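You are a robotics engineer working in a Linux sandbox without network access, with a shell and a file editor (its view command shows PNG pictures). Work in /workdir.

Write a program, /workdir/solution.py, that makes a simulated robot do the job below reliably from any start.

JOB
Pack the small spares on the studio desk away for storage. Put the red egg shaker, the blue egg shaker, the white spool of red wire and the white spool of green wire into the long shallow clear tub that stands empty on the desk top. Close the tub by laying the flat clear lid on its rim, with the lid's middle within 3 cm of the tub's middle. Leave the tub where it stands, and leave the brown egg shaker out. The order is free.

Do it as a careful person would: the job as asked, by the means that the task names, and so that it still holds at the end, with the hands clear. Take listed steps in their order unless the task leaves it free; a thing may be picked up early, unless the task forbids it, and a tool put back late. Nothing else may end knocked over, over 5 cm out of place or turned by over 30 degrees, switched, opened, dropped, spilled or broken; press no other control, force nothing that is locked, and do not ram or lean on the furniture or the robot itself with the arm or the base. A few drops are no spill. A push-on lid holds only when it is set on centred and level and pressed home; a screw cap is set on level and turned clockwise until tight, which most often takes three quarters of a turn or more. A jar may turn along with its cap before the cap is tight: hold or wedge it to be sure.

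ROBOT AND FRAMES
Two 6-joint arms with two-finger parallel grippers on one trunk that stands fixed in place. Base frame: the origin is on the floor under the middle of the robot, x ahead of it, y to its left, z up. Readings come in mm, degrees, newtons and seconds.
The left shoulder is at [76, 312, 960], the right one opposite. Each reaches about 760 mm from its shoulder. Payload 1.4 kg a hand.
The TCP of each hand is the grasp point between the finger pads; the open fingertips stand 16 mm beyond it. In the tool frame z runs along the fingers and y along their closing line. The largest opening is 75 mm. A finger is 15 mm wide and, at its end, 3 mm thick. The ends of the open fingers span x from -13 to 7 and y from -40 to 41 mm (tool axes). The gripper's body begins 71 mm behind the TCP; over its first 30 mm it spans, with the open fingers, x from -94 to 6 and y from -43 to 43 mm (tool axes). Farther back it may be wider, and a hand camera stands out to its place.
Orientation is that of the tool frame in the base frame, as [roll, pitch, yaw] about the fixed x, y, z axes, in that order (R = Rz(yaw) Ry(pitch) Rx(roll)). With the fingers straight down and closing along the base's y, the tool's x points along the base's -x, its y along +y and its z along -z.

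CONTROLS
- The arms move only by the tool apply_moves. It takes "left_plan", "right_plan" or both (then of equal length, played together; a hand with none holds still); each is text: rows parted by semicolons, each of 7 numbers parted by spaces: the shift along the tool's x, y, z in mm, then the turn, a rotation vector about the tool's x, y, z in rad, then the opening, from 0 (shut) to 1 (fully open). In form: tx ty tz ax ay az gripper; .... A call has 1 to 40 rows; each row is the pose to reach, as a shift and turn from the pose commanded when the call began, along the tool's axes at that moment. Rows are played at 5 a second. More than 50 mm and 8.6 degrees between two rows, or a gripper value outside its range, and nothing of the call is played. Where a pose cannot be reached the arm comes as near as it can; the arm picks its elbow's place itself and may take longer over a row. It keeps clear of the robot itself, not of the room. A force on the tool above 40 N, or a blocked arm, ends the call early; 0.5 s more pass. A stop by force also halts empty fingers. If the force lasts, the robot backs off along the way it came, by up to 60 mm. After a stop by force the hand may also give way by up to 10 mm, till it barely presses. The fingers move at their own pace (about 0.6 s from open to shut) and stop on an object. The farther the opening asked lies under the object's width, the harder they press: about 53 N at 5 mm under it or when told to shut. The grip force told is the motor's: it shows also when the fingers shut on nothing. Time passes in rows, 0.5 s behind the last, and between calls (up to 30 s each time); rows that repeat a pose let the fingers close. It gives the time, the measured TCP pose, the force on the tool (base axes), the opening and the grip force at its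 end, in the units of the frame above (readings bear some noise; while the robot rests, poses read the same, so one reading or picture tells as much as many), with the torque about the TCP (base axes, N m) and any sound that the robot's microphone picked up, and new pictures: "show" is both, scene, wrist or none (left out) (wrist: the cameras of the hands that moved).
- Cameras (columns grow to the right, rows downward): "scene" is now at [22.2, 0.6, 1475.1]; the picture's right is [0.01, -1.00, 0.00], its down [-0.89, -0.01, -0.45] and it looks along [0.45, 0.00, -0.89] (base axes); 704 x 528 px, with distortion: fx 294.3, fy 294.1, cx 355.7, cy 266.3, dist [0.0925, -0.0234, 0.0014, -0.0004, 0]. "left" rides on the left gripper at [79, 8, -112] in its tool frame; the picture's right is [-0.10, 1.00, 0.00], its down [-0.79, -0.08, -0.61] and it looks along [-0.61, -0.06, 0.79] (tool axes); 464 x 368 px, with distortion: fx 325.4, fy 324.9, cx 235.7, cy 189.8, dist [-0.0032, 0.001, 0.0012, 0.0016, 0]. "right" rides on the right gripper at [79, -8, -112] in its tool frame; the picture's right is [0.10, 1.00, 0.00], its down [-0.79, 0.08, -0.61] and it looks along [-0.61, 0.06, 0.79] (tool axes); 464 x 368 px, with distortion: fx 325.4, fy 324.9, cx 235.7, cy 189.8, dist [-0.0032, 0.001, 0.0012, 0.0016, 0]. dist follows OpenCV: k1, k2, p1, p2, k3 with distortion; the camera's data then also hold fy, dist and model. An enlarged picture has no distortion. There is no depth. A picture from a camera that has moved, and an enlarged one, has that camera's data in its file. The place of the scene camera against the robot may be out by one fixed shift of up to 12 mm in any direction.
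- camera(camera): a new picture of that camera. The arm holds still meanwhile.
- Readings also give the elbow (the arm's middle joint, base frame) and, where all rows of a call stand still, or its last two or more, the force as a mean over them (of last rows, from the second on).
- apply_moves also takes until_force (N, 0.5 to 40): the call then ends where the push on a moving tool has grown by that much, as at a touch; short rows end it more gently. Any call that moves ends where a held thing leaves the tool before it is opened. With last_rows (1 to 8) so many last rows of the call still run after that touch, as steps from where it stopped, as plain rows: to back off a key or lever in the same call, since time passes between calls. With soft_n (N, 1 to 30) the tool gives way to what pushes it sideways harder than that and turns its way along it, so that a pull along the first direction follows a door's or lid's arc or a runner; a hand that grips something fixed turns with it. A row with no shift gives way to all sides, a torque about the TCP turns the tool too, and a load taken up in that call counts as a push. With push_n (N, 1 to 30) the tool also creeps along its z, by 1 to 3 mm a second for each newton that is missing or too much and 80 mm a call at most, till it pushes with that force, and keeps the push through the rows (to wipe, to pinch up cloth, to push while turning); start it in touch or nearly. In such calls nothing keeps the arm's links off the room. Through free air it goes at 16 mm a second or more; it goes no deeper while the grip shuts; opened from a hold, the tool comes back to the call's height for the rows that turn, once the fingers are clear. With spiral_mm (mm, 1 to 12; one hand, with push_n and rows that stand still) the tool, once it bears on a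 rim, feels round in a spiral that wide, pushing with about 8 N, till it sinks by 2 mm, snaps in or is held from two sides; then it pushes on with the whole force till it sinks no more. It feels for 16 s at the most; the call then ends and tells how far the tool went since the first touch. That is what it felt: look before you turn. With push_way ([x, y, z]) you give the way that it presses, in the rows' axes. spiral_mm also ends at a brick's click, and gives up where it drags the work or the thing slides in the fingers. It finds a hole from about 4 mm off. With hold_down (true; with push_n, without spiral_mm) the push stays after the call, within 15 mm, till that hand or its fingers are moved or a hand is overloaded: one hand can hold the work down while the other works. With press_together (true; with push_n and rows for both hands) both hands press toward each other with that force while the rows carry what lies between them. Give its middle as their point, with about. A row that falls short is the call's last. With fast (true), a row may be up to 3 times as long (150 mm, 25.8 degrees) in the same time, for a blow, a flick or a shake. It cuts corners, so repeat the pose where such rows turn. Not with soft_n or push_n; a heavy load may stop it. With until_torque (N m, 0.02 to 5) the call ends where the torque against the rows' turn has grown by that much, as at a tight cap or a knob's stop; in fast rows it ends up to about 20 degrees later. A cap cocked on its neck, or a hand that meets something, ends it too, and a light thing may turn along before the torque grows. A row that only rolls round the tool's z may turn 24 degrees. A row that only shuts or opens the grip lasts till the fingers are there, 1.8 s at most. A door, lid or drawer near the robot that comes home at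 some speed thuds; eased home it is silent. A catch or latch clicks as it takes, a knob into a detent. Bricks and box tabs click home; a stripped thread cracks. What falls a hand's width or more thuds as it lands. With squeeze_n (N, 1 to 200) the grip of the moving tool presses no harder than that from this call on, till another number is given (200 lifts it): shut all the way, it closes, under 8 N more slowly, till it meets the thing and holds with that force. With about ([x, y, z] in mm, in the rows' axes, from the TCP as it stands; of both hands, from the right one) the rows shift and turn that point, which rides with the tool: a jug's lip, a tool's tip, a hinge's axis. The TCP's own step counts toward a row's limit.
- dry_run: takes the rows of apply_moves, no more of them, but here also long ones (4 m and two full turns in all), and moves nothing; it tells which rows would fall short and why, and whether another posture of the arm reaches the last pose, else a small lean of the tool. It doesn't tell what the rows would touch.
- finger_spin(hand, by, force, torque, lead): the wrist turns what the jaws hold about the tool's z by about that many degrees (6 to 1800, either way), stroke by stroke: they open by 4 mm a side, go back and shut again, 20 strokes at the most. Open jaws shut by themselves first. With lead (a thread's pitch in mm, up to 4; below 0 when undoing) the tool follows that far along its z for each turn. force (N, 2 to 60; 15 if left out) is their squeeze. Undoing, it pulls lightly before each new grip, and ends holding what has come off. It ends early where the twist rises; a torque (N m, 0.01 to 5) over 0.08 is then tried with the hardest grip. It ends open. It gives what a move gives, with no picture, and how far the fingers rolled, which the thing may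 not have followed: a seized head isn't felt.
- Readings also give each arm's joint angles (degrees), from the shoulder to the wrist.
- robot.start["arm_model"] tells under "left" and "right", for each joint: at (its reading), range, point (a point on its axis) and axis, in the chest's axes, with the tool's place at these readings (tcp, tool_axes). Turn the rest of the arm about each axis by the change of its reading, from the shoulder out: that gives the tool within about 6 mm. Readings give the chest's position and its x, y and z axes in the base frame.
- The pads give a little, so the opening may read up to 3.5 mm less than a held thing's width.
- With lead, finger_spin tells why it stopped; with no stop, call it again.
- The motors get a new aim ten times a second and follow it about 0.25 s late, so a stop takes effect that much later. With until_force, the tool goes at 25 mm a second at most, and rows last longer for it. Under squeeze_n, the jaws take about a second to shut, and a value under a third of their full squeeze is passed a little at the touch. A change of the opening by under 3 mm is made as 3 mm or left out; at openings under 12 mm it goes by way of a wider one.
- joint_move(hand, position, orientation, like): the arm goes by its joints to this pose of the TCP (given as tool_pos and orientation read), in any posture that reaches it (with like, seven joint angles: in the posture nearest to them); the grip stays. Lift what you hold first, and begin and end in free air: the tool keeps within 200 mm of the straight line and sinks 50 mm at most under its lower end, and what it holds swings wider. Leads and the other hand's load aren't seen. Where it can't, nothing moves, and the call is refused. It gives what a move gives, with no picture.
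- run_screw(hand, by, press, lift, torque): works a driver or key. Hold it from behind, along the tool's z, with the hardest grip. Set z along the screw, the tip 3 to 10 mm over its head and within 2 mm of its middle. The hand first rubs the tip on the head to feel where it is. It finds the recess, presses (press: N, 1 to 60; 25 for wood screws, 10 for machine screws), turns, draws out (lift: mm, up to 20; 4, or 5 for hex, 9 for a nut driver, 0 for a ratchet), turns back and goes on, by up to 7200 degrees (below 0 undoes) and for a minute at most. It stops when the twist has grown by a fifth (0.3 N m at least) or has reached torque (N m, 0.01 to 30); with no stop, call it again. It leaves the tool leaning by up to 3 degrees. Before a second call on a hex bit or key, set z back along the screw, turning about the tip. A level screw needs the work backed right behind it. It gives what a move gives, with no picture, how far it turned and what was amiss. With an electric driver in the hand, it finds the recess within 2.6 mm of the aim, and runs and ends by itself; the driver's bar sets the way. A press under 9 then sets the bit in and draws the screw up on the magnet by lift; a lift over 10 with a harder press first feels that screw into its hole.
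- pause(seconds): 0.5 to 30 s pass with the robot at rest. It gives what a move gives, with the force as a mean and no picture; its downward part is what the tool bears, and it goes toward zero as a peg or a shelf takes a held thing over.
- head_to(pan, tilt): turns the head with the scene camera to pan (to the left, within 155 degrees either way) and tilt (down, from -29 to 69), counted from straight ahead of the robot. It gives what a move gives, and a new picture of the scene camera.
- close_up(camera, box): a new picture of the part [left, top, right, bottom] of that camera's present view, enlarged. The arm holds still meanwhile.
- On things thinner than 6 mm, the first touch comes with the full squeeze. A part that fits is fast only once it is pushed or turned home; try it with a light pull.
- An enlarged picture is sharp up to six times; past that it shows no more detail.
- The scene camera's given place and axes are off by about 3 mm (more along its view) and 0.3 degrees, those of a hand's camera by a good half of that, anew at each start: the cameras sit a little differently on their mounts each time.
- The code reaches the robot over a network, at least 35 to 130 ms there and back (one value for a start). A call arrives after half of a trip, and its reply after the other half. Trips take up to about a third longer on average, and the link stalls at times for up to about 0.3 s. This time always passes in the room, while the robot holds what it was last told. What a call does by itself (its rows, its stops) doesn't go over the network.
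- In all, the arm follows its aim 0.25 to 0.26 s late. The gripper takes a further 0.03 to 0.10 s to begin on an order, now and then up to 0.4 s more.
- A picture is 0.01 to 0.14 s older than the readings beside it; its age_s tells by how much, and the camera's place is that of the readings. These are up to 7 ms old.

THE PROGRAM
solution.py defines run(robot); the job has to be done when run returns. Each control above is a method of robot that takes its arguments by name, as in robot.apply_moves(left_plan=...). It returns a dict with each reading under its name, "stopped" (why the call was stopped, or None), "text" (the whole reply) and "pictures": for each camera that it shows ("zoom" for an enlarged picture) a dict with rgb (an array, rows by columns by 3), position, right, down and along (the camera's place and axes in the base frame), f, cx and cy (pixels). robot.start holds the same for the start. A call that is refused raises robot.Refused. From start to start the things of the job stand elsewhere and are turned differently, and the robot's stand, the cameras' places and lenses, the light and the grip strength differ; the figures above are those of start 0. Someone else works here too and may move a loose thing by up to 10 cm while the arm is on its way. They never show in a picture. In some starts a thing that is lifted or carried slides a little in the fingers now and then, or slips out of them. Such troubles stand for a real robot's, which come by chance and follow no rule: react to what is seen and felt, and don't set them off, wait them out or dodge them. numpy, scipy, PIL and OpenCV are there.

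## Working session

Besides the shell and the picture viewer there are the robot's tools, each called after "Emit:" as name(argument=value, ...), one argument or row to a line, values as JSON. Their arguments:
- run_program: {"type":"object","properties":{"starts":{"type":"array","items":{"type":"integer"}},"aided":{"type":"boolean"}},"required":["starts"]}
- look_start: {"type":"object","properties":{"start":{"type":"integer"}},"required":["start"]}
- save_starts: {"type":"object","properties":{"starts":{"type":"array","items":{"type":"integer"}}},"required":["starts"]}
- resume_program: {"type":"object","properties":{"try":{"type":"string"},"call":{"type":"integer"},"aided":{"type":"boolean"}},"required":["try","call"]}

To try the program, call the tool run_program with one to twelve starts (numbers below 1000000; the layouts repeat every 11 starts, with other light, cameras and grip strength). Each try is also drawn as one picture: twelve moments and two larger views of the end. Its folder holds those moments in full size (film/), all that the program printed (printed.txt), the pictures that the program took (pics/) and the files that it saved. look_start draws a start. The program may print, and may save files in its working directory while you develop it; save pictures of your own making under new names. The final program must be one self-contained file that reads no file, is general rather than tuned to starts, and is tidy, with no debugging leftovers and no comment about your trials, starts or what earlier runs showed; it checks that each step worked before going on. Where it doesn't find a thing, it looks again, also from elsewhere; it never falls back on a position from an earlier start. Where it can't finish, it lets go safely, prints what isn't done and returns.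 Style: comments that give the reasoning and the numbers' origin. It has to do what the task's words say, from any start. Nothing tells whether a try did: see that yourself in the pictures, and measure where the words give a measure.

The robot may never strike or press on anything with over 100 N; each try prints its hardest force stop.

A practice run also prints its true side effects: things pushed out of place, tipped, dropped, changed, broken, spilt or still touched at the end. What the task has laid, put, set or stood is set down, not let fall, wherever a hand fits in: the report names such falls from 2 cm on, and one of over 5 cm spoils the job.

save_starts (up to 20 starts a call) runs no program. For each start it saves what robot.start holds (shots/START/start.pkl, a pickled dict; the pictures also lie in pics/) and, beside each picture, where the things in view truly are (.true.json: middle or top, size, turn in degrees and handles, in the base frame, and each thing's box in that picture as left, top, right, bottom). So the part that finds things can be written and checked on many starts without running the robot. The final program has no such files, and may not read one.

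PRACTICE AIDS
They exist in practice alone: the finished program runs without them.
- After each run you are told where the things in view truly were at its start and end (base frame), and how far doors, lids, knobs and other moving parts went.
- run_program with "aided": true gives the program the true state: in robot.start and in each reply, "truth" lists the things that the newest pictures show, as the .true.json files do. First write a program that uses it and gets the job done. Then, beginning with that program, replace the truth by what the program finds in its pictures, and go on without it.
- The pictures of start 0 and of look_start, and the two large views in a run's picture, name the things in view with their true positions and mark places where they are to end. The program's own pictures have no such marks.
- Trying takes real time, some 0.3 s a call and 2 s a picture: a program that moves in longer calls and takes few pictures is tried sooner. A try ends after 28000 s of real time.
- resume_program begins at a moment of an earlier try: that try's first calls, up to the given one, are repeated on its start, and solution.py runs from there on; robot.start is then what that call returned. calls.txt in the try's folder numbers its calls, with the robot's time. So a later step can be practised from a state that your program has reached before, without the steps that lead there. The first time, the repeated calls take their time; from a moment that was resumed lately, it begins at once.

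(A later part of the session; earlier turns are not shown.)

```bash
cd /workdir/dev; cat p1_*.py p2_*.py p3_*.py
```

```text
"""Packs two egg shakers and two wire spools into the clear tub and lays the lid on its rim.

The scene camera finds things by their known outlines; each hand's own camera guides the last
centimetres. Lengths are in mm and angles in degrees, in the base frame unless said otherwise.
"""
from collections import namedtuple

import cv2
import numpy as np
from scipy.optimize import least_squares
from scipy.spatial.transform import Rotation

# Measured sizes of the furniture and the things. Where they stand is always taken from pictures.
DESK = 820.0
TUB_HALF = np.array([174.0, 89.5])      # to the outer edge of the rim
TUB_FLOOR = 3.0                         # thickness
RIM = DESK + 75
LID_HALF = np.array([177.5, 92.5])
LID_THICK = 6.0
LID_ON_BOX = DESK + 50 + LID_THICK / 2  # height of its middle on the fuse box, which is 50 high
LID_ON_TUB = RIM + LID_THICK / 2
SPARES = ("red egg", "blue egg", "red spool", "green spool")
WIDTH = {"egg": 44.0, "spool": 56.0}
HEIGHT = {"egg": 56.0, "spool": 30.0}
MIDDLE = {"egg": 26.0, "spool": 15.0}   # over what it stands on; an egg's blunt end is down

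UP = np.array([0.0, 0.0, 1.0])
LEVEL = np.eye(3)
CORNERS = np.array([[1, 1], [1, -1], [-1, -1], [-1, 1]])


class Setback(Exception):
    """A step did not work out; it may be tried again after a fresh look."""


# ---------------------------------------------------------------- geometry

def turn(axis, degrees):
    """Rotation matrices about the x (0), y (1) or z (2) axis; degrees may be an array."""
    a = np.radians(np.asarray(degrees, float))
    m = np.zeros(a.shape + (3, 3))
    i, j = (axis + 1) % 3, (axis + 2) % 3
    m[..., axis, axis] = 1
    m[..., i, i] = m[..., j, j] = np.cos(a)
    m[..., j, i], m[..., i, j] = np.sin(a), -np.sin(a)
    return m


def rotvec(matrix):
    return Rotation.from_matrix(matrix).as_rotvec()


def from_rotvec(vector):
    return Rotation.from_rotvec(vector).as_matrix()


def length(v):
    return np.linalg.norm(v, axis=-1)


def unit(v):
    return v / length(v)[..., None]


def yaw_of(axes):
    return np.degrees(np.arctan2(axes[1, 0], axes[0, 0]))


def tilt_of(axis):
    return np.degrees(np.arccos(min(abs(axis[2]), 1.0)))


def at_height(point, z):
    return np.r_[point[:2], z]


def grid(*ranges):
    return [g.ravel() for g in np.meshgrid(*ranges, indexing="ij")]


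def frame_about(z, near_y=LEVEL[1]):
    x = unit(np.cross(near_y, z))
    return np.c_[x, np.cross(z, x), z]


def leaning(heading, lean):
    """Tool axes with the fingers down, their tips swung by lean toward heading, closing level."""
    return turn(2, heading) @ turn(1, 180 - np.asarray(lean, float))


class Camera:
    """One picture, with the model that maps between its pixels and the base frame."""

    def __init__(self, picture, shift=0.0):
        # The slight blur takes out the grain.
        self.rgb = cv2.GaussianBlur(np.array(picture["rgb"], np.float32), (0, 0), 0.9)
        self.position = np.array(picture["position"], float) + shift
        self.axes = np.array([picture["right"], picture["down"], picture["along"]], float).T
        self.focal = np.array([picture["f"], picture.get("fy", picture["f"])], float)
        self.centre = np.array([picture["cx"], picture["cy"]], float)
        self.dist = np.array(picture.get("dist", np.zeros(5)), float)

    def project(self, points):
        local = (np.asarray(points, float) - self.position) @ self.axes
        x, y = np.moveaxis(local[..., :2] / np.maximum(local[..., 2:], 1.0), -1, 0)
        k1, k2, p1, p2, k3 = self.dist
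        r2 = x * x + y * y
        held = np.minimum(r2, 4.0)  # far outside the picture the polynomial would fold back
        radial = 1 + held * (k1 + held * (k2 + held * k3))
        u = x * radial + 2 * p1 * x * y + p2 * (held + 2 * np.minimum(x * x, 4.0))
        v = y * radial + 2 * p2 * x * y + p1 * (held + 2 * np.minimum(y * y, 4.0))
        return np.stack([u, v], -1) * self.focal + self.centre

    def rays(self, pixels):
        flat = (np.asarray(pixels, float).reshape(-1, 1, 2) - self.centre) / self.focal
        flat = cv2.undistortPoints(flat, np.eye(3), self.dist).reshape(-1, 2)
        return unit(np.c_[flat, np.ones(len(flat))] @ self.axes.T)

    def slide(self, point, z):
        """The point at height z on the same line of sight."""
        ray = point - self.position
        return self.position + ray * (z - self.position[2]) / ray[2]

    def sample(self, image, points):
        """Values of image (of the picture's size) where points appear; NaN outside of it."""
        pixels = np.clip(self.project(points), -1e4, 1e4).astype(np.float32)
        values = cv2.remap(image, pixels.reshape(-1, pixels.shape[-2], 2), None, cv2.INTER_LINEAR,
                           borderValue=(np.nan,) * 4)
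        return values.reshape(pixels.shape[:-1] + image.shape[2:])


# ---------------------------------------------------------------- the arms

# Link lengths and joint ranges follow robot.start["arm_model"]. The joints are: base turn, shoulder,
# elbow, wrist pitch, wrist yaw, roll. The elbow is kept 3 mm short of full stretch, where it could flip.
UPPER_ARM, FOREARM, WRIST_LINK, SHOULDER_OUT = 264.0, 252.2, 73.8, 20.0
ELBOW_BEND = 13.8  # the elbow's reading when the arm is stretched
TCP_TO_WRIST = np.array([-44.0, 0.0, -166.5])
JOINT_LOW = np.array([-140.0, -87.5, 26.0, -87.5, -87.5, -117.5])
JOINT_HIGH = np.array([140.0, 117.5, 174.5, 87.5, 87.5, 117.5])
FRICTION = np.array([0.25, 0.85, 0.5, 0.4, 0.3, 0.25])  # measured: by so much each joint trails its command
FULL_OPENING = 75.0
# Over the rim: a held egg hangs 30 below the TCP, which may be 20 lower than read; 30 are left.
CRUISE = RIM + 80


def hand_shape(opening, side):
    """The hand as balls (x, y, z, radius) in the tool frame."""
    balls = []
    for back in np.linspace(0, 1, 11):  # wedge-shaped fingers, 80 long
        for x in np.linspace(7, -13 - 81 * back, 3 + int(4 * back)):
            for y in (opening / 2, opening / 2 + 3 + 25 * back):
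                balls += [(x, y, 16 - 80 * back, 0), (x, -y, 16 - 80 * back, 0)]
    balls += [(x, y, -80, 9) for x in np.linspace(-88, 0, 6) for y in np.linspace(-35, 35, 5)]  # body
    balls += [(-44, 0, z, 30) for z in np.linspace(-110, -240, 6)]  # wrist
    balls += [(x, side * 6, -118, 6) for x in np.linspace(-10, 75, 10)]  # the camera's stalk
    balls.append((86, side * 8, -120, 16))  # camera
    return np.array(balls, float)


def placed(balls, position, axes):
    """Balls given in the tool frame, carried to one or many poses of the tool: (centres, radii)."""
    return balls[:, :3] @ np.swapaxes(axes, -1, -2) + np.asarray(position)[..., None, :], balls[:, 3]


def eased(count):
    """Shares of the way, row by row, that start and end gently; the largest step is 1.5 / count."""
    s = np.arange(1, count + 1) / count
    return s * s * (3 - 2 * s)


def straight(start, goal):
    """A path, which is a function of 0..1, from one pose (position, axes) to another."""
    swing = rotvec(goal[1] @ start[1].T)
    return lambda s: (start[0] + s * (goal[0] - start[0]), from_rotvec(s * swing) @ start[1])


class Arm:
    """Moves one arm to poses in the base frame.

    Rows count from the commanded pose, which the robot does not tell, so it is kept in aim; that
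    holds as long as every command is within reach. The soft joints are commanded beyond their
    goals: by their friction, the way they move, and by a trim for the load.
    """

    def __init__(self, robot, name):
        self.robot, self.name = robot, name
        self.side = 1 if name == "left" else -1
        points = np.array(robot.start["arm_model"][name]["point"]) + robot.start["chest position"]
        self.base = at_height(points[0], points[1, 2])
        self.read(robot.start)
        self.aim = self.position, self.axes, min(self.opening, FULL_OPENING)
        self.friction, self.trim, self.way = FRICTION, np.zeros(6), np.zeros(6)

    def read(self, reply):
        self.position = np.array(reply[self.name + "_tool_pos"], float)
        self.axes = Rotation.from_euler("xyz", reply[self.name + "_orientation"], degrees=True).as_matrix()
        self.opening = reply[self.name + "_opening"]

    def look(self):
        return Camera(self.robot.camera(camera=self.name)["pictures"][self.name])

    def solve(self, position, axes):
        """Joint angles for tool poses, and by how many mm the arm is too short for them."""
        wrist = position + axes @ TCP_TO_WRIST - self.base
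        heading = np.degrees(np.arctan2(wrist[..., 1], wrist[..., 0]))
        m = turn(2, -heading) @ axes
        pitch = np.arctan2(m[..., 0, 2], m[..., 2, 2]) % (2 * np.pi)
        out = length(wrist[..., :2]) - SHOULDER_OUT - WRIST_LINK * np.sin(pitch)
        high = wrist[..., 2] - WRIST_LINK * np.cos(pitch)
        span = np.hypot(out, high)
        cosine = (span**2 - UPPER_ARM**2 - FOREARM**2) / (2 * UPPER_ARM * FOREARM)
        bend = np.maximum(np.arccos(np.clip(cosine, -1, 1)), np.radians(JOINT_LOW[2] - ELBOW_BEND))
        across, along = FOREARM * np.sin(bend), UPPER_ARM + FOREARM * np.cos(bend)
        shoulder = np.degrees(np.arctan2(out, high) - np.arctan2(across, along))
        elbow = np.degrees(bend) + ELBOW_BEND
        q = np.stack([heading, shoulder, elbow, np.degrees(pitch) - shoulder - elbow,
                      -np.degrees(np.arcsin(np.clip(m[..., 1, 2], -1, 1))),
                      np.degrees(np.arctan2(m[..., 1, 0], m[..., 1, 1]))], -1)
        return q, span - np.hypot(across, along)

    def joints(self, position, axes):
        return self.solve(position, axes)[0]

    def spare(self, position, axes):
        """How many degrees the joints keep from the nearest limit at these poses; negative out of reach."""
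        q, short = self.solve(position, axes)
        return np.minimum(q - JOINT_LOW, JOINT_HIGH - q).min(-1) - short

    def pose(self, q):
        """The tool's position and axes at these joint angles."""
        pitches = np.radians([q[1], q[1] + q[2] - ELBOW_BEND, q[1:4].sum()])
        links = np.array([UPPER_ARM, FOREARM, WRIST_LINK])
        wrist = turn(2, q[0]) @ [SHOULDER_OUT + links @ np.sin(pitches), 0, links @ np.cos(pitches)]
        axes = turn(2, q[0]) @ turn(1, q[1:4].sum()) @ turn(0, q[4]) @ turn(2, q[5])
        return self.base + wrist - axes @ TCP_TO_WRIST, axes

    def heading_to(self, points):
        out = points - self.base
        return np.degrees(np.arctan2(out[..., 1], out[..., 0]))

    def within_reach(self, position, axes):
        """The axes, swung outward no more than it takes to reach the position with 2 degrees to spare."""
        swing = np.arange(60.0)
        swung = from_rotvec(np.radians(swing)[:, None] * unit(np.cross(position - self.base, UP))) @ axes
        return swung[np.argmax(np.minimum(self.spare(position, swung), 2) - 0.2 * swing)]

    def by_joints(self, start, goal):
        """A path on which the joints turn evenly, except that the TCP does not sag on the way."""
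        a, b = self.joints(*start), self.joints(*goal)

        def path(s):
            position, axes = self.pose(a + s * (b - a))
            return at_height(position, max(position[2], start[0][2] + s * (goal[0][2] - start[0][2]))), axes
        return path

    def follow(self, path, step, opening=None, **options):
        """Runs along a path by about step mm a row at the most, and takes the opening on the way."""
        opening = self.aim[2] if opening is None else opening
        positions, axes = map(np.array, zip(*map(path, np.linspace(0, 1, 21))))
        q = self.joints(positions, axes)
        # A degree counts as 5 mm: near full stretch the elbow swings fast for little way, and overshoots.
        distance = 20 * max(length(np.diff(positions, axis=0)).max(), 5 * np.abs(np.diff(q, axis=0)).max())
        rows, last = [], q[0]
        for s in eased(int(1.5 * distance / step) + 2):
            now = self.joints(*path(s))
            self.way, last = np.clip(self.way + (now - last) / 0.1, -1, 1), now  # turns over within 0.2 degrees
            command = np.clip(now + self.trim + self.friction * self.way, JOINT_LOW, JOINT_HIGH)
            rows.append((*self.pose(command), self.aim[2] + s * (opening - self.aim[2])))
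        self.play(rows, **options)

    def move(self, position, axes, step, far=False, **options):
        """Moves straight to the pose, or if it is far, by the joints."""
        route = self.by_joints if far else straight
        self.follow(route((self.position, self.axes), (position, self.within_reach(position, axes))), step, **options)

    def reach(self, position, axes, step, tolerance, **options):
        """A move that ends in free air, and is topped up till the readings agree with the goal."""
        axes = self.within_reach(position, axes)
        self.move(position, axes, step, **options)
        for _ in range(2):
            if length(self.position - position) < tolerance:
                break
            # One miss cannot tell friction from load, so each gets half the blame.
            miss = self.joints(position, axes) - self.joints(self.position, self.axes)
            friction = np.clip(self.friction + miss * self.way / 2, 0.6 * FRICTION, 1.5 * FRICTION)
            self.trim = np.clip(self.trim + miss - (friction - self.friction) * self.way, -4, 4)
            self.friction = friction
            self.move(position, axes, 10)

    def shift(self, by, step):
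        self.move(self.position + by, self.axes, step)

    def rise(self):
        """Straight up to cruising height. The first 40 mm keep the lean, as the hand may be between things."""
        for z in (min(self.position[2] + 40, CRUISE), CRUISE):
            if self.position[2] < z - 8:
                self.reach(at_height(self.position, z), self.axes, 20, tolerance=12)

    def park(self):
        """Swings the arm out to its own side, high over the desk and out of the scene camera's way."""
        self.trim = np.zeros(6)
        position, axes = self.pose(np.array([self.side * 70.0, -12, 105, 62, 0, 0]))
        self.move(position, axes, 40, far=True, opening=FULL_OPENING)
        # This is a command in the base frame, so aim is exact again.
        self.read(self.robot.joint_move(hand=self.name, position=position.tolist(), like=[-70, -12, 0, 105, 62, 90, 0],
                                        orientation=Rotation.from_matrix(axes).as_euler("xyz", degrees=True).tolist()))
        self.aim = position, axes, FULL_OPENING

    def grip(self, opening, rows=3, **options):
        self.play([(*self.aim[:2], opening)] * rows, **options)

    def play(self, aims, **options):
        """Plays (position, axes, opening) after one another; a stop is a Setback."""
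        rows = []
        for last, aim in zip([self.aim, *aims], aims):
            # Steps are split to stay under a row's limits, 50 mm and 0.15 rad.
            count = int(max(length(aim[0] - last[0]) / 48, length(rotvec(aim[1] @ last[1].T)) / 0.145)) + 1
            rows += [(*straight(last, aim)((i + 1) / count), aim[2]) for i in range(count)]
        for first in range(0, len(rows), 40):
            part, (origin, frame, _) = rows[first:first + 40], self.aim
            numbers = [(*((position - origin) @ frame), *rotvec(frame.T @ axes), opening / FULL_OPENING)
                       for position, axes, opening in part]
            plan = "; ".join(" ".join(f"{v:.4f}" for v in row) for row in numbers)
            reply = self.robot.apply_moves(**{self.name + "_plan": plan}, **options)
            self.read(reply)
            self.aim = part[-1]
            if reply["stopped"]:
                self.aim = self.position, self.axes, self.aim[2]  # a stop puts the command where the tool is
                raise Setback(f"the {self.name} arm was {reply['stopped']}")


# ---------------------------------------------------------------- what stands on the desk

class Block:
    """A block with rounded corners that rises from the desk to top; distances are negative inside."""

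    def __init__(self, centre, yaw, half, top, rounding=0.0):
        self.centre, self.yaw, self.half = np.array(centre[:2], float), yaw, np.array(half, float)
        self.axes, self.top, self.rounding = turn(2, yaw), top, rounding

    def local(self, points):
        return (points[..., :2] - self.centre) @ self.axes[:2, :2]

    def world(self, local, z):
        xy = np.asarray(local, float) @ self.axes[:2, :2].T + self.centre
        return np.concatenate([xy, np.full(xy.shape[:-1] + (1,), float(z))], -1)

    def outside(self, points):
        over = np.abs(self.local(points)) - self.half + self.rounding
        return length(np.maximum(over, 0)) + np.minimum(over.max(-1), 0) - self.rounding

    def beside(self, points):
        return self.outside(points)

    def distance(self, points):
        beside, above = self.beside(points), points[..., 2] - self.top
        return np.hypot(np.maximum(beside, 0), np.maximum(above, 0)) + np.minimum(np.maximum(beside, above), 0)


class Tub(Block):
    """Its x runs along it to the robot's left, its y toward the robot. Only the walls are in the way."""

    def __init__(self, centre, yaw):
        super().__init__(centre, yaw % 180, TUB_HALF, RIM, rounding=18)

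    def beside(self, points):
        out = self.outside(points)
        # The walls' inner face lies 8 mm inside the rim's edge at the top, 16 mm at the floor.
        return np.maximum(out, -out - np.interp(points[..., 2], [DESK, RIM], [16, 8]))


class Thing(Block):
    """An egg or a spool, by its name in SPARES; axis is the one about which it is round."""

    def __init__(self, name, middle, axis=UP):
        self.name, self.middle, self.axis = name, middle, axis
        self.colour, self.kind = name.split()
        self.width = WIDTH[self.kind]
        super().__init__(middle, 0, [self.width / 2] * 2, DESK + HEIGHT[self.kind] + TUB_FLOOR, self.width / 2)


def rest_height(kind, axis):
    """How far the middle of an egg or a spool lies over its lowest point."""
    parts = abs(axis[2]) * MIDDLE[kind], length(axis[:2]) * WIDTH[kind] / 2
    return np.hypot(*parts) if kind == "egg" else sum(parts)


def clearance(balls, position, axes, obstacles):
    """The least gap between the hand and the obstacles or the desk, which only the fingertips may near."""
    centres, radii = placed(balls, position, axes)
    room = (centres[..., 2] - radii - DESK)[..., balls[:, 2] < -30].min(-1)
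    for obstacle in obstacles:
        room = np.minimum(room, (obstacle.distance(centres) - radii).min(-1))
    return room


# ---------------------------------------------------------------- planning the spares

# Straight down, an arm reaches only about 510 mm from its base, so the hand mostly has to lean.
# Its camera then hangs low behind the fingers and needs room, too.
LEANS = np.arange(5.0, 51.0, 5.0)
PADS = np.array([-5.0, 0.0, 0.0])  # the middle of the finger pads, in the tool frame
STAND_OFFS = (75.0, 35.0, 0.0)     # where the hand looks on its way in
LOOSE = 13.0                       # an opening this much over a thing's width is clear of it
Pick = namedtuple("Pick", "score axes lean opening room")
Place = namedtuple("Place", "score middle axes lean swing room")
Plan = namedtuple("Plan", "score thing arm pick place")


def grasp_position(kind, middle, axes):
    """The TCP for a grip. A spool is taken 8 mm over its middle, so the fingertips clear the desk."""
    return middle + (8 if kind == "spool" else 0) * UP - axes @ PADS


def way_out(axes):
    """Mostly back along the fingers, which keeps the thing in the hand camera's view; a little upward."""
    return unit(UP - 2 * axes[..., 2])


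def roominess(room):
    """Scores a gap: each millimetre counts the more, the fewer there are. Errors are about 7 mm."""
    return -30 * np.exp(-np.maximum(room, -30) / 7)


def ease(spare, swing):
    """Scores a posture: away from the joints' limits, and with the wrist fairly straight."""
    return 0.3 * np.minimum(spare, 12) - 0.01 * np.abs(swing)


def plan_picks(arm, thing, obstacles, failed):
    """For each lean at which the arm reaches the thing, the best Pick, unlike the Plans that have failed."""
    picks = []
    for lean in LEANS:
        swing = np.arange(-100, 101, 10.0)
        axes = leaning(arm.heading_to(thing.middle) + swing, lean)
        positions = grasp_position(thing.kind, thing.middle, axes)
        spare = np.minimum(arm.spare(positions, axes), arm.spare(positions + 30 * UP, axes))
        merit = ease(spare, swing) - 0.03 * lean
        merit += 0.01 * arm.side * thing.centre[1]       # the arm on the thing's side need not cross the tub
        merit -= 20 * np.abs(axes[..., 1] @ thing.axis)  # a lying egg is taken by its waist
        for plan in failed:
            if length(plan.thing.middle - thing.middle) < 15:
                merit -= 6 * (length(rotvec(axes @ plan.pick.axes.T)) < np.radians(18))
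        options = []
        for opening in (min(thing.width + 22, FULL_OPENING), thing.width + LOOSE):
            hand, back = hand_shape(opening, arm.side), way_out(axes)
            room = np.min([clearance(hand, positions + off * back, axes, obstacles) for off in STAND_OFFS], axis=0)
            score = merit + roominess(room) + 0.3 * (opening - thing.width)
            options += [Pick(score[i], axes[i], lean, opening, room[i]) for i in np.flatnonzero(spare > 3)]
        picks += best(options)
    return picks


def plan_places(arm, thing, tub, obstacles):
    """Places on a grid over the tub's floor, at every lean and swing that the arm reaches."""
    along, across, swing, lean = grid(np.arange(-120, 121, 15.0), (-36, -18, 0, 18, 36), np.arange(-60, 61, 15.0), LEANS)
    middles = tub.world(np.c_[along, across], DESK + TUB_FLOOR + MIDDLE[thing.kind])
    axes = leaning(arm.heading_to(middles) + swing, lean)
    positions = grasp_position(thing.kind, middles, axes)
    spare = arm.spare(positions, axes)
    room = np.min([o.beside(middles) for o in [tub, *obstacles]], axis=0) - thing.width / 2
    ok = np.flatnonzero((spare > 3) & (room > 3))
    hand = hand_shape(thing.width + LOOSE, arm.side)
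    room[ok] = np.minimum(room[ok], clearance(hand, positions[ok], axes[ok], [tub, *obstacles]))
    score = roominess(room) + ease(spare, swing)
    return [Place(score[i], middles[i], axes[i], lean[i], swing[i], room[i]) for i in ok if room[i] > 0]


def best(options, count=1):
    return sorted(options, key=lambda option: -option.score)[:count]


def plan_moves(arm, thing, picks, tub, obstacles):
    """Plans that join the picks to places, the best three for each spot in the tub.

    Set down at the lean it was taken with, a thing stays upright; up to 20 degrees off it still
    settles gently, a spool more surely than an egg.
    """
    cost, spots = 0.3 if thing.kind == "egg" else 0.1, {}
    for place in plan_places(arm, thing, tub, obstacles) if picks else ():
        spots.setdefault((*place.middle, round(place.swing / 45)), []).extend(
            Plan(pick.score + place.score - cost * abs(pick.lean - place.lean), thing, arm, pick, place)
            for pick in picks if abs(pick.lean - place.lean) <= 20)
    return [plan for plans in spots.values() for plan in best(plans)]


def gaps_between(earlier, later):
    """For each pair of plans, the gap that the earlier thing leaves to the later thing and its hand."""
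    first, second = earlier[0].thing, later[0].thing
    spots = np.array([plan.place.middle for plan in earlier])
    gaps = []
    for _, _, arm, _, place in later:
        centres, radii = placed(hand_shape(second.width + LOOSE, arm.side),
                                grasp_position(second.kind, place.middle, place.axes), place.axes)
        # Moving the hand one way is the same as moving the earlier thing the other way, to its spot.
        hand = (first.distance(centres - (spots - first.middle)[:, None] * [1, 1, 0]) - radii).min(-1)
        gaps.append(np.minimum(hand, length(spots - place.middle) - (first.width + second.width) / 2))
    return np.transpose(gaps)


def plan_packing(arms, loose, tub, obstacles, failed):
    """A Plan for each loose thing that can be reached, in order, with the places chosen together.

    Near things go first, as they stand where the hand has to be for far ones.
    """
    loose = sorted(loose, key=lambda thing: min(length(thing.centre - arm.base[:2]) for arm in arms))
    choices, sets, totals = [], np.zeros((1, 0), int), np.zeros(1)
    for i, thing in reversed(list(enumerate(loose))):
        plans = []
        for arm in arms:
            picks = plan_picks(arm, thing, [tub, *obstacles, *loose[i + 1:]], failed)
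            plans += plan_moves(arm, thing, picks, tub, obstacles)
        if not plans:
            continue
        # Each of this thing's plans is joined to each set of plans for the later ones; the best sets stay.
        plans = best(plans, 200)
        joined = totals + np.array([plan.score for plan in plans])[:, None]
        for later, chosen in zip(choices, sets.T):
            joined += roominess(gaps_between(plans, later))[:, chosen]
        own, others = np.unravel_index(np.argsort(-joined, axis=None)[:4000], joined.shape)
        choices, sets, totals = [plans, *choices], np.c_[own, sets[others]], joined[own, others]
    return [plans[i] for plans, i in zip(choices, sets[0])]
```

```bash
cd /workdir/dev; cat p4_*.py p5_*.py
```

```text
# ---------------------------------------------------------------- finding things in pictures

Fit = namedtuple("Fit", "share centre axes")  # share: how much of the outline was seen, 0 to 1


def haze(camera):
    """Clear plastic lays a blue-grey veil over what is behind it: more blue, also against the red."""
    return np.dstack([camera.rgb[..., 2], camera.rgb[..., 2] - 0.6 * camera.rgb[..., 0]])


def whiteness(camera):
    return camera.rgb.min(-1, keepdims=True)


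def straight_edge(a, b, count, inward):
    return [(*point, *inward, 0) for point in np.linspace(a, b, count)]


def round_edge(radius, count, inward):
    return [(radius * np.cos(a), radius * np.sin(a), 0, -inward * np.cos(a), -inward * np.sin(a), 0)
            for a in np.arange(count) * 2 * np.pi / count]


class Outline:
    """Edge points of a known shape, each with the direction in which all channels of a feature rise.

    contrast is the rise, in grey levels, at which an edge counts in full.
    """

    def __init__(self, edges, feature, contrast):
        edges = np.array(edges, float)
        self.points, self.inward = edges[:, :3], edges[:, 3:]
        self.feature, self.contrast = feature, contrast

    def sweep(self, camera, centre, axes, span, yaws=(0,), cell=2.0, keep_off=()):
        """The best Fit among all shifts within span, and the given turns, in the shape's own plane."""
        image, gap = self.feature(camera), 1.5 * cell
        half = np.ceil(np.broadcast_to(span, 2) / cell).astype(int)
        pad = int(length(self.points[:, :2]).max() / cell) + 3
        flat = centre + np.dstack(np.meshgrid(*[np.arange(-h - pad, h + pad + 1) * cell for h in half],
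                                              indexing="ij")) @ axes[:, :2].T
        planes = {z: np.moveaxis(camera.sample(image, flat + z * axes[:, 2]), -1, 0).copy()
                  for z in set(self.points[:, 2])}
        centres = flat[pad:-pad, pad:-pad]
        allowed = np.ones(centres.shape[:2], bool)
        for block in keep_off:
            allowed &= block.outside(centres) > 0

        def at(point):
            i, j = np.round(point[:2] / cell).astype(int) + pad
            return planes[point[2]][:, i:i + centres.shape[0], j:j + centres.shape[1]]

        fits = []
        for spin in turn(2, yaws):
            # Capping each point's rise keeps a few bright edges from outvoting a whole faint outline.
            total = allowed * sum(np.fmin(np.fmax((at(p + gap * n) - at(p - gap * n)).min(0), 0), self.contrast)
                                  for p, n in zip(self.points @ spin.T, self.inward @ spin.T))
            peak = np.unravel_index(np.argmax(cv2.GaussianBlur(total, (0, 0), 0.8)), total.shape)
            fits.append(Fit(total[peak] / self.contrast / len(self.points), centres[peak], axes @ spin))
        return max(fits, key=lambda fit: fit.share)

    def refine(self, camera, start, play, windows=(7, 4, 2.5)):
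        """Draws a Fit to the nearest edges, which are sought in ever narrower windows.

        play is how far it may be off along and about the shape's own axes; 0 holds that part fixed.
        """
        image, play, change = self.feature(camera), np.array(play, float), np.zeros(6)

        def posed(change):
            step = change * play
            return start.centre + start.axes @ step[:3], start.axes @ from_rotvec(np.radians(step[3:]))

        for window in windows:
            centre, axes = posed(change)
            points, inward = centre + self.points @ axes.T, self.inward @ axes.T
            along = np.cross(inward, axes[:, 2])
            offsets = np.arange(-window - 1, window + 1.1, 0.25)
            strip = points[:, None] + offsets[:, None] * inward[:, None]
            profile = np.mean([camera.sample(image, strip + s * along[:, None]) for s in (-1.5, 0, 1.5)], axis=0)
            rise = np.nan_to_num((profile[:, 8:] - profile[:, :-8]).min(-1))  # over 2 mm
            seen = rise.max(1) > 0.3 * self.contrast
            if seen.sum() < 8:
                return Fit(0.0, centre, axes)
            # An edge that is seen fixes a plane through the camera, in which its point has to lie.
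            edge = points + offsets[4:-4][rise.argmax(1), None] * inward
            normal = unit(np.cross(edge - camera.position, along))[seen]

            def misses(change):
                centre, axes = posed(change)
                return np.r_[((centre + self.points[seen] @ axes.T - camera.position) * normal).sum(1), 0.5 * change]

            result = least_squares(misses, change, loss="cauchy", f_scale=window / 5)
            change = result.x
        return Fit((np.abs(result.fun[:-6]) < 1.0).sum() / len(seen), *posed(change))


def tub_outline(count):
    """As seen from the robot: the far and the two short sides of the rim, and the foot of the near wall."""
    (a, b), foot = TUB_HALF, DESK - RIM
    return Outline(straight_edge((28 - a, -b, 0), (a - 28, -b, 0), 2 * count, (0, 1))
                   + straight_edge((a, 24 - b, 0), (a, b - 24, 0), count, (-1, 0))
                   + straight_edge((-a, 24 - b, 0), (-a, b - 24, 0), count, (1, 0))
                   + straight_edge((38 - a, b - 14, foot), (a - 38, b - 14, foot), count, (0, -1)), haze, 14)


def lid_outline(count, eye=(0, 0), feature=haze, contrast=14):
    """About the lid's middle, x along it. A side that faces the eye (in those axes) ends at its lower edge."""
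    edges = []
    for axis, sign in ((0, 1), (0, -1), (1, 1), (1, -1)):
        out, along = sign * LEVEL[axis], LEVEL[1 - axis] * (LID_HALF[1 - axis] - 6)
        faces_eye = sign * eye[axis] > LID_HALF[axis]
        # The veil fades over the bevelled last millimetre.
        middle = out * (LID_HALF[axis] - 1.2) + UP * LID_THICK * (-0.5 if faces_eye else 0.5)
        edges += straight_edge(middle - along, middle + along, count * (1 + axis), -out[:2])
    return Outline(edges, feature, contrast)


def tint(camera, colour, evening):
    """How much of an egg's or a wire's colour a pixel has; evening, 0 to 1, evens out light and shade."""
    red, green, blue = np.split(camera.rgb, 3, axis=-1)
    amounts = {"red": red - 2 * green + np.minimum(blue, green + 12),  # wood is red, too, but with much green
               "green": green - red, "blue": blue - red}
    return amounts[colour] * (100 / (camera.rgb.max(-1, keepdims=True) + 10))**evening


# Profiles as (radius, height over the middle), fitted to pictures.
EGG_PROFILE = [(21 * np.cos(a) * (1 - 0.12 * np.sin(a)), 29 * np.sin(a) + 2) for a in np.radians(range(-90, 91, 9))]
FLANGE_R, CORE_R, CORE_H = 28.0, 21.7, 11.5
LYING = list(turn(2, range(0, 360, 30))[:, :, 0])  # axes of a thing that has fallen over


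def silhouette(profile, axis, distance):
    """A body that is round about axis, as a polygon across the line of sight, which runs along z."""
    ring = turn(2, range(0, 360, 6))[:, :, 0]
    points = np.concatenate([radius * ring + height * UP for radius, height in profile]) @ frame_about(axis).T
    return cv2.convexHull(np.float32(points[:, :2] * distance / (distance + points[:, 2:])))[:, 0]


def polygon_edges(polygon, inward, in_front=()):
    """Edges every 4 mm round a polygon, save where others are in front of it."""
    run = np.r_[0, np.cumsum(length(np.diff(polygon, axis=0, append=polygon[:1])))]
    before, points, after = (np.transpose([np.interp(np.arange(0, run[-1], 4) + s, run[:-1], v, period=run[-1])
                                           for v in polygon.T]) for s in (-1, 0, 1))
    return [(x, y, 0, -inward * dy, inward * dx, 0) for (x, y), (dx, dy) in zip(points, unit(after - before))
            if all(cv2.pointPolygonTest(other, (x, y), True) < -1.5 for other in in_front)]


def round_outline(kind, axis, distance, image):
    if kind == "egg":
        return Outline(polygon_edges(silhouette(EGG_PROFILE, axis, distance), 1), lambda camera: image, 8)
    axis = axis if axis[2] < 0 else -axis  # toward the camera
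    near, core, far = (silhouette([(radius, z) for z in heights], axis, distance) for radius, heights in
                       ((FLANGE_R, (15, CORE_H)), (CORE_R, (CORE_H, -CORE_H)), (FLANGE_R, (-CORE_H, -15))))
    edges = polygon_edges(near, 1) + polygon_edges(core, -1, [near]) + polygon_edges(far, 1, [near, core])
    return Outline(edges, lambda camera: image, 20)


def find_round(camera, thing, span, depth, other_axes=()):
    """The thing within span of its middle across the line of sight, and within depth along it: (share, Thing).

    Its distance comes from its size. The other axes are tried only if its own fits badly.
    """
    image = tint(camera, thing.colour, 0.5)
    if thing.kind == "spool":  # the flanges are brighter than the desk, the wire darker
        image = whiteness(camera) - np.maximum(image, 0)

    def match(axis):
        middle = thing.middle
        # A spool's outline changes with the side it is seen from, so it is drawn anew where it was found.
        for across, along in ((span, depth), (6, 8)):
            sight, distance = unit(middle - camera.position), length(middle - camera.position)
            frame = frame_about(sight, camera.axes[:, 1])
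            outline = round_outline(thing.kind, axis @ frame, distance, image)
            fit = max((outline.sweep(camera, middle + off * sight, frame, across, cell=1.0)
                       for off in np.linspace(-along, along, 2 + int(50 * along / distance))), key=lambda f: f.share)
            fit = outline.refine(camera, fit, (5, 5, 0.1 * distance, 0, 0, 0), (2.5, 2))
            middle = fit.centre
        return fit.share, Thing(thing.name, middle, axis)

    share, found = match(thing.axis)
    others = [match(axis) for axis in other_axes] if share < 0.75 else []
    return max([(share, found), *others], key=lambda pair: pair[0] + 0.15 * (pair[1] is found))


def colour_patches(camera, colour):
    """Where things would stand that show as patches of that colour, of a size that may be an egg's."""
    image, middles = tint(camera, colour, 1)[..., 0], []
    for level in (40, 20):  # per cent of the brightness; behind clear plastic the colours are paler
        mask = cv2.morphologyEx((image > level).astype(np.uint8), cv2.MORPH_OPEN, np.ones((5, 5), np.uint8))
        _, _, stats, pixels = cv2.connectedComponentsWithStats(mask)
        for area, ray in zip(stats[1:, cv2.CC_STAT_AREA], camera.rays(pixels)[1:]):
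            middle = camera.slide(camera.position + ray, DESK + MIDDLE["egg"])
            area = area * ((middle - camera.position) @ camera.axes[:, 2] / camera.focal[0])**2
            if ray[2] < -0.2 and 400 < area < 4000 and all(length(middle - other) > 8 for other in middles):
                middles.append(middle)  # a whole egg shows 1500 to 1900 square mm
    return middles


FLANGE = Outline(round_edge(28.0, 32, 1) + round_edge(7.3, 10, -1), whiteness, 30)  # a spool's top, with its hole


def wire_colour(camera, middle):
    """The colour of the wire under a spool's top flange, on the side that faces the camera."""
    toward = unit((camera.position - middle) * [1, 1, 0])
    points = middle - 3 * UP + 22 * turn(2, np.linspace(-40, 40, 9)) @ toward
    red, green, _ = np.median(np.nan_to_num(camera.sample(camera.rgb, points)), axis=0)
    return "red" if red > 1.12 * green else "green"


def find_spools(camera, centre, span):
    """Up to two spools that stand within span of centre, by their tops: (share, Thing)."""
    found = []
    for _ in range(2):
        taken = [Block(thing.centre, 0, (45, 45), 0, 45) for _, thing in found]
        fit = FLANGE.sweep(camera, at_height(centre, DESK + HEIGHT["spool"]), LEVEL, span, cell=1.5, keep_off=taken)
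        fit = FLANGE.refine(camera, fit, (5, 5, 0, 0, 0, 0), (4, 3, 2))
        if fit.share < 0.6:
            break
        middle = fit.centre - MIDDLE["spool"] * UP
        found.append((fit.share, Thing(wire_colour(camera, middle) + " spool", middle)))
    return found


# ---------------------------------------------------------------- the scene camera

HEAD_POSES = ((0, 52), (25, 44), (-25, 44), (0, 64))  # (pan, tilt); the first has the desk in the middle
# The part of the desk that the arms reach, as two overlapping halves: (middle, half size).
SEARCH_AREAS = (((585, 300), (205, 330)), ((585, -250), (205, 330)))


class Scene:
    """What the scene camera knows: the tub, the lid and the spares."""

    def __init__(self, robot):
        self.robot, self.head, self.view = robot, None, None
        self.shift = np.zeros(3)  # the camera is up to 12 mm from where it is said to be
        self.shifts = []
        self.tub, self.lid, self.spares = None, None, {}
        self.missing = set(SPARES)  # not seen in the last look

    def face(self, head):
        if head != self.head:
            self.head, self.view = head, self.robot.head_to(pan=head[0], tilt=head[1])["pictures"]["scene"]

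    def box(self, centre, half, z, yaw=0.0):
        """The part of the picture, 4 by 3, that shows a level rectangle."""
        pixels = Camera(self.view, self.shift).project(Block(centre, yaw, half, z).world(CORNERS * half, z))
        size = np.array(self.view["rgb"].shape[1::-1]) - 1.0
        reach = size / 2 * min((np.ptp(pixels, axis=0) / size).max(), 1.0)
        middle = np.clip((pixels.min(0) + pixels.max(0)) / 2, reach, size - reach)
        return [int(v) for v in (*(middle - reach), *(middle + reach))]

    def close_up(self, box):
        return Camera(self.robot.close_up(camera="scene", box=box)["pictures"]["zoom"], self.shift)

    def search(self, look):
        """Tries look() from one pose of the head after another, and tells whether it succeeded."""
        found = any(self.face(head) or look() for head in HEAD_POSES)
        self.face(HEAD_POSES[0])
        return found

    def learn(self, miss):
        """Takes in by how much a hand found a thing beside the place that this camera gave."""
        self.shifts.append(self.shift[:2] + miss[:2])

    def survey(self):
        """A fresh look at the tub and the lid; the arms have to be parked."""
        if self.shifts:  # the added zero halves the weight of the first, single measurement
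            self.shift[:2] = np.median([np.zeros(2), *self.shifts], axis=0)
        packed, before = self.packed(), self.tub
        if not self.search(self.find_tub):
            raise Setback("the tub is not to be seen")
        for thing in packed:  # they go where the tub goes
            middle = self.tub.world(before.local(thing.middle), thing.middle[2])
            self.spares[thing.name] = Thing(thing.name, middle, thing.axis)
        if not self.search(self.find_lid):
            self.lid = None

    def find_tub(self):
        tub = self.tub and self.tub_again(0.7)
        if tub is None:
            camera = self.close_up(self.box((585, 0), (205, 560), RIM))
            fit = tub_outline(6).sweep(camera, np.array([585, 0, RIM]), LEVEL, (170, 400), range(45, 136, 2), cell=3)
            camera = self.close_up(self.box(fit.centre, TUB_HALF + 40, RIM, yaw_of(fit.axes)))
            fit = tub_outline(16).refine(camera, fit, (10, 10, 10, 0, 0, 3))
            if fit.share < 0.6 or abs(fit.centre[2] - RIM) > 30:
                return False
            # The rim's apparent size gives its height; what that misses by is the camera's error in height.
            self.shift[2] += RIM - fit.centre[2]
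            tub = Tub(fit.centre, yaw_of(fit.axes))
        self.tub = tub
        return True

    def tub_again(self, least):
        """The Tub within 110 mm of where it was, if that share of its outline shows, or None."""
        camera = self.close_up(self.box(self.tub.centre, TUB_HALF + 110, RIM, self.tub.yaw))
        fit = tub_outline(8).sweep(camera, at_height(self.tub.centre, RIM), self.tub.axes, 110, range(-14, 15, 2))
        fit = tub_outline(16).refine(camera, fit, (10, 10, 0, 0, 0, 3))
        return Tub(fit.centre, yaw_of(fit.axes)) if fit.share >= least else None

    def find_lid(self):
        """Seeks the lid near where it was last seen, then on either side of the tub, turned any way."""
        lid = self.lid and self.lid_again()
        for centre in ((585, -330), (585, 330)):
            lid = lid or self.seek_lid(centre, (205, 330), range(-90, 90, 3))
        self.lid = lid or self.lid
        return lid is not None

    def lid_again(self):
        return self.seek_lid(self.lid.centre, (30, 30), yaw_of(self.lid.axes) + np.arange(-6, 7, 3))

    def seek_lid(self, centre, span, yaws):
        """The Fit of the lid where it lies on its box, or None."""
        off_tub = [Block(self.tub.centre, self.tub.yaw, TUB_HALF / 2, RIM)]
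        camera = self.close_up(self.box(centre, np.add(span, 160), LID_ON_BOX))
        fit = lid_outline(5).sweep(camera, at_height(centre, LID_ON_BOX), LEVEL, span, yaws, cell=3, keep_off=off_tub)
        camera = self.close_up(self.box(fit.centre, LID_HALF + 30, LID_ON_BOX, yaw_of(fit.axes)))
        fit = lid_outline(14, (camera.position - fit.centre) @ fit.axes).refine(camera, fit, (10, 10, 2, 0, 0, 3))
        return fit if fit.share > 0.6 else None

    def note_spares(self, camera, centre, span):
        """Notes the spares that a picture shows within span of centre, unless they have just been seen."""
        seen = find_spools(camera, centre, span)
        for colour in ("red", "blue"):
            name = colour + " egg"
            for middle in colour_patches(camera, colour):
                if name in self.missing and (np.abs(middle[:2] - centre) < span).all():
                    share, egg = find_round(camera, Thing(name, middle), 20, 40, LYING)
                    # Other coloured things reach 0.57. Where an egg was put, the wall may veil its outline.
                    put_here = name in self.spares and length(egg.centre - self.spares[name].centre) < 25
                    if share > 0.65 or put_here:
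                        seen.append((share, egg))
        for _, thing in sorted(seen, key=lambda pair: -pair[0]):
            if thing.name in self.missing:
                z = DESK + rest_height(thing.kind, thing.axis)
                middle = camera.slide(thing.middle, z)
                if self.tub.outside(middle) < 0:
                    middle = camera.slide(middle, z + TUB_FLOOR)
                self.spares[thing.name] = Thing(thing.name, middle, thing.axis)
                self.missing.remove(thing.name)

    def list_spares(self):
        """Looks over the desk and tells whether all spares were seen. Packed ones keep their place, seen or not."""
        self.spares, self.missing = {thing.name: thing for thing in self.packed()}, set(SPARES)
        for centre, span in SEARCH_AREAS:
            self.note_spares(self.close_up(self.box(centre, span, DESK)), centre, span)
        return not self.missing

    def packed(self):
        return [thing for thing in self.spares.values() if self.tub.outside(thing.middle) < -15]

    def loose(self):
        return [thing for thing in self.spares.values() if thing not in self.packed()]

    def obstacles(self):
        if self.lid is None:
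            return self.packed()
        top = self.lid.centre[2] + LID_THICK / 2
        return [Block(self.lid.centre, yaw_of(self.lid.axes), LID_HALF, top), *self.packed()]
```

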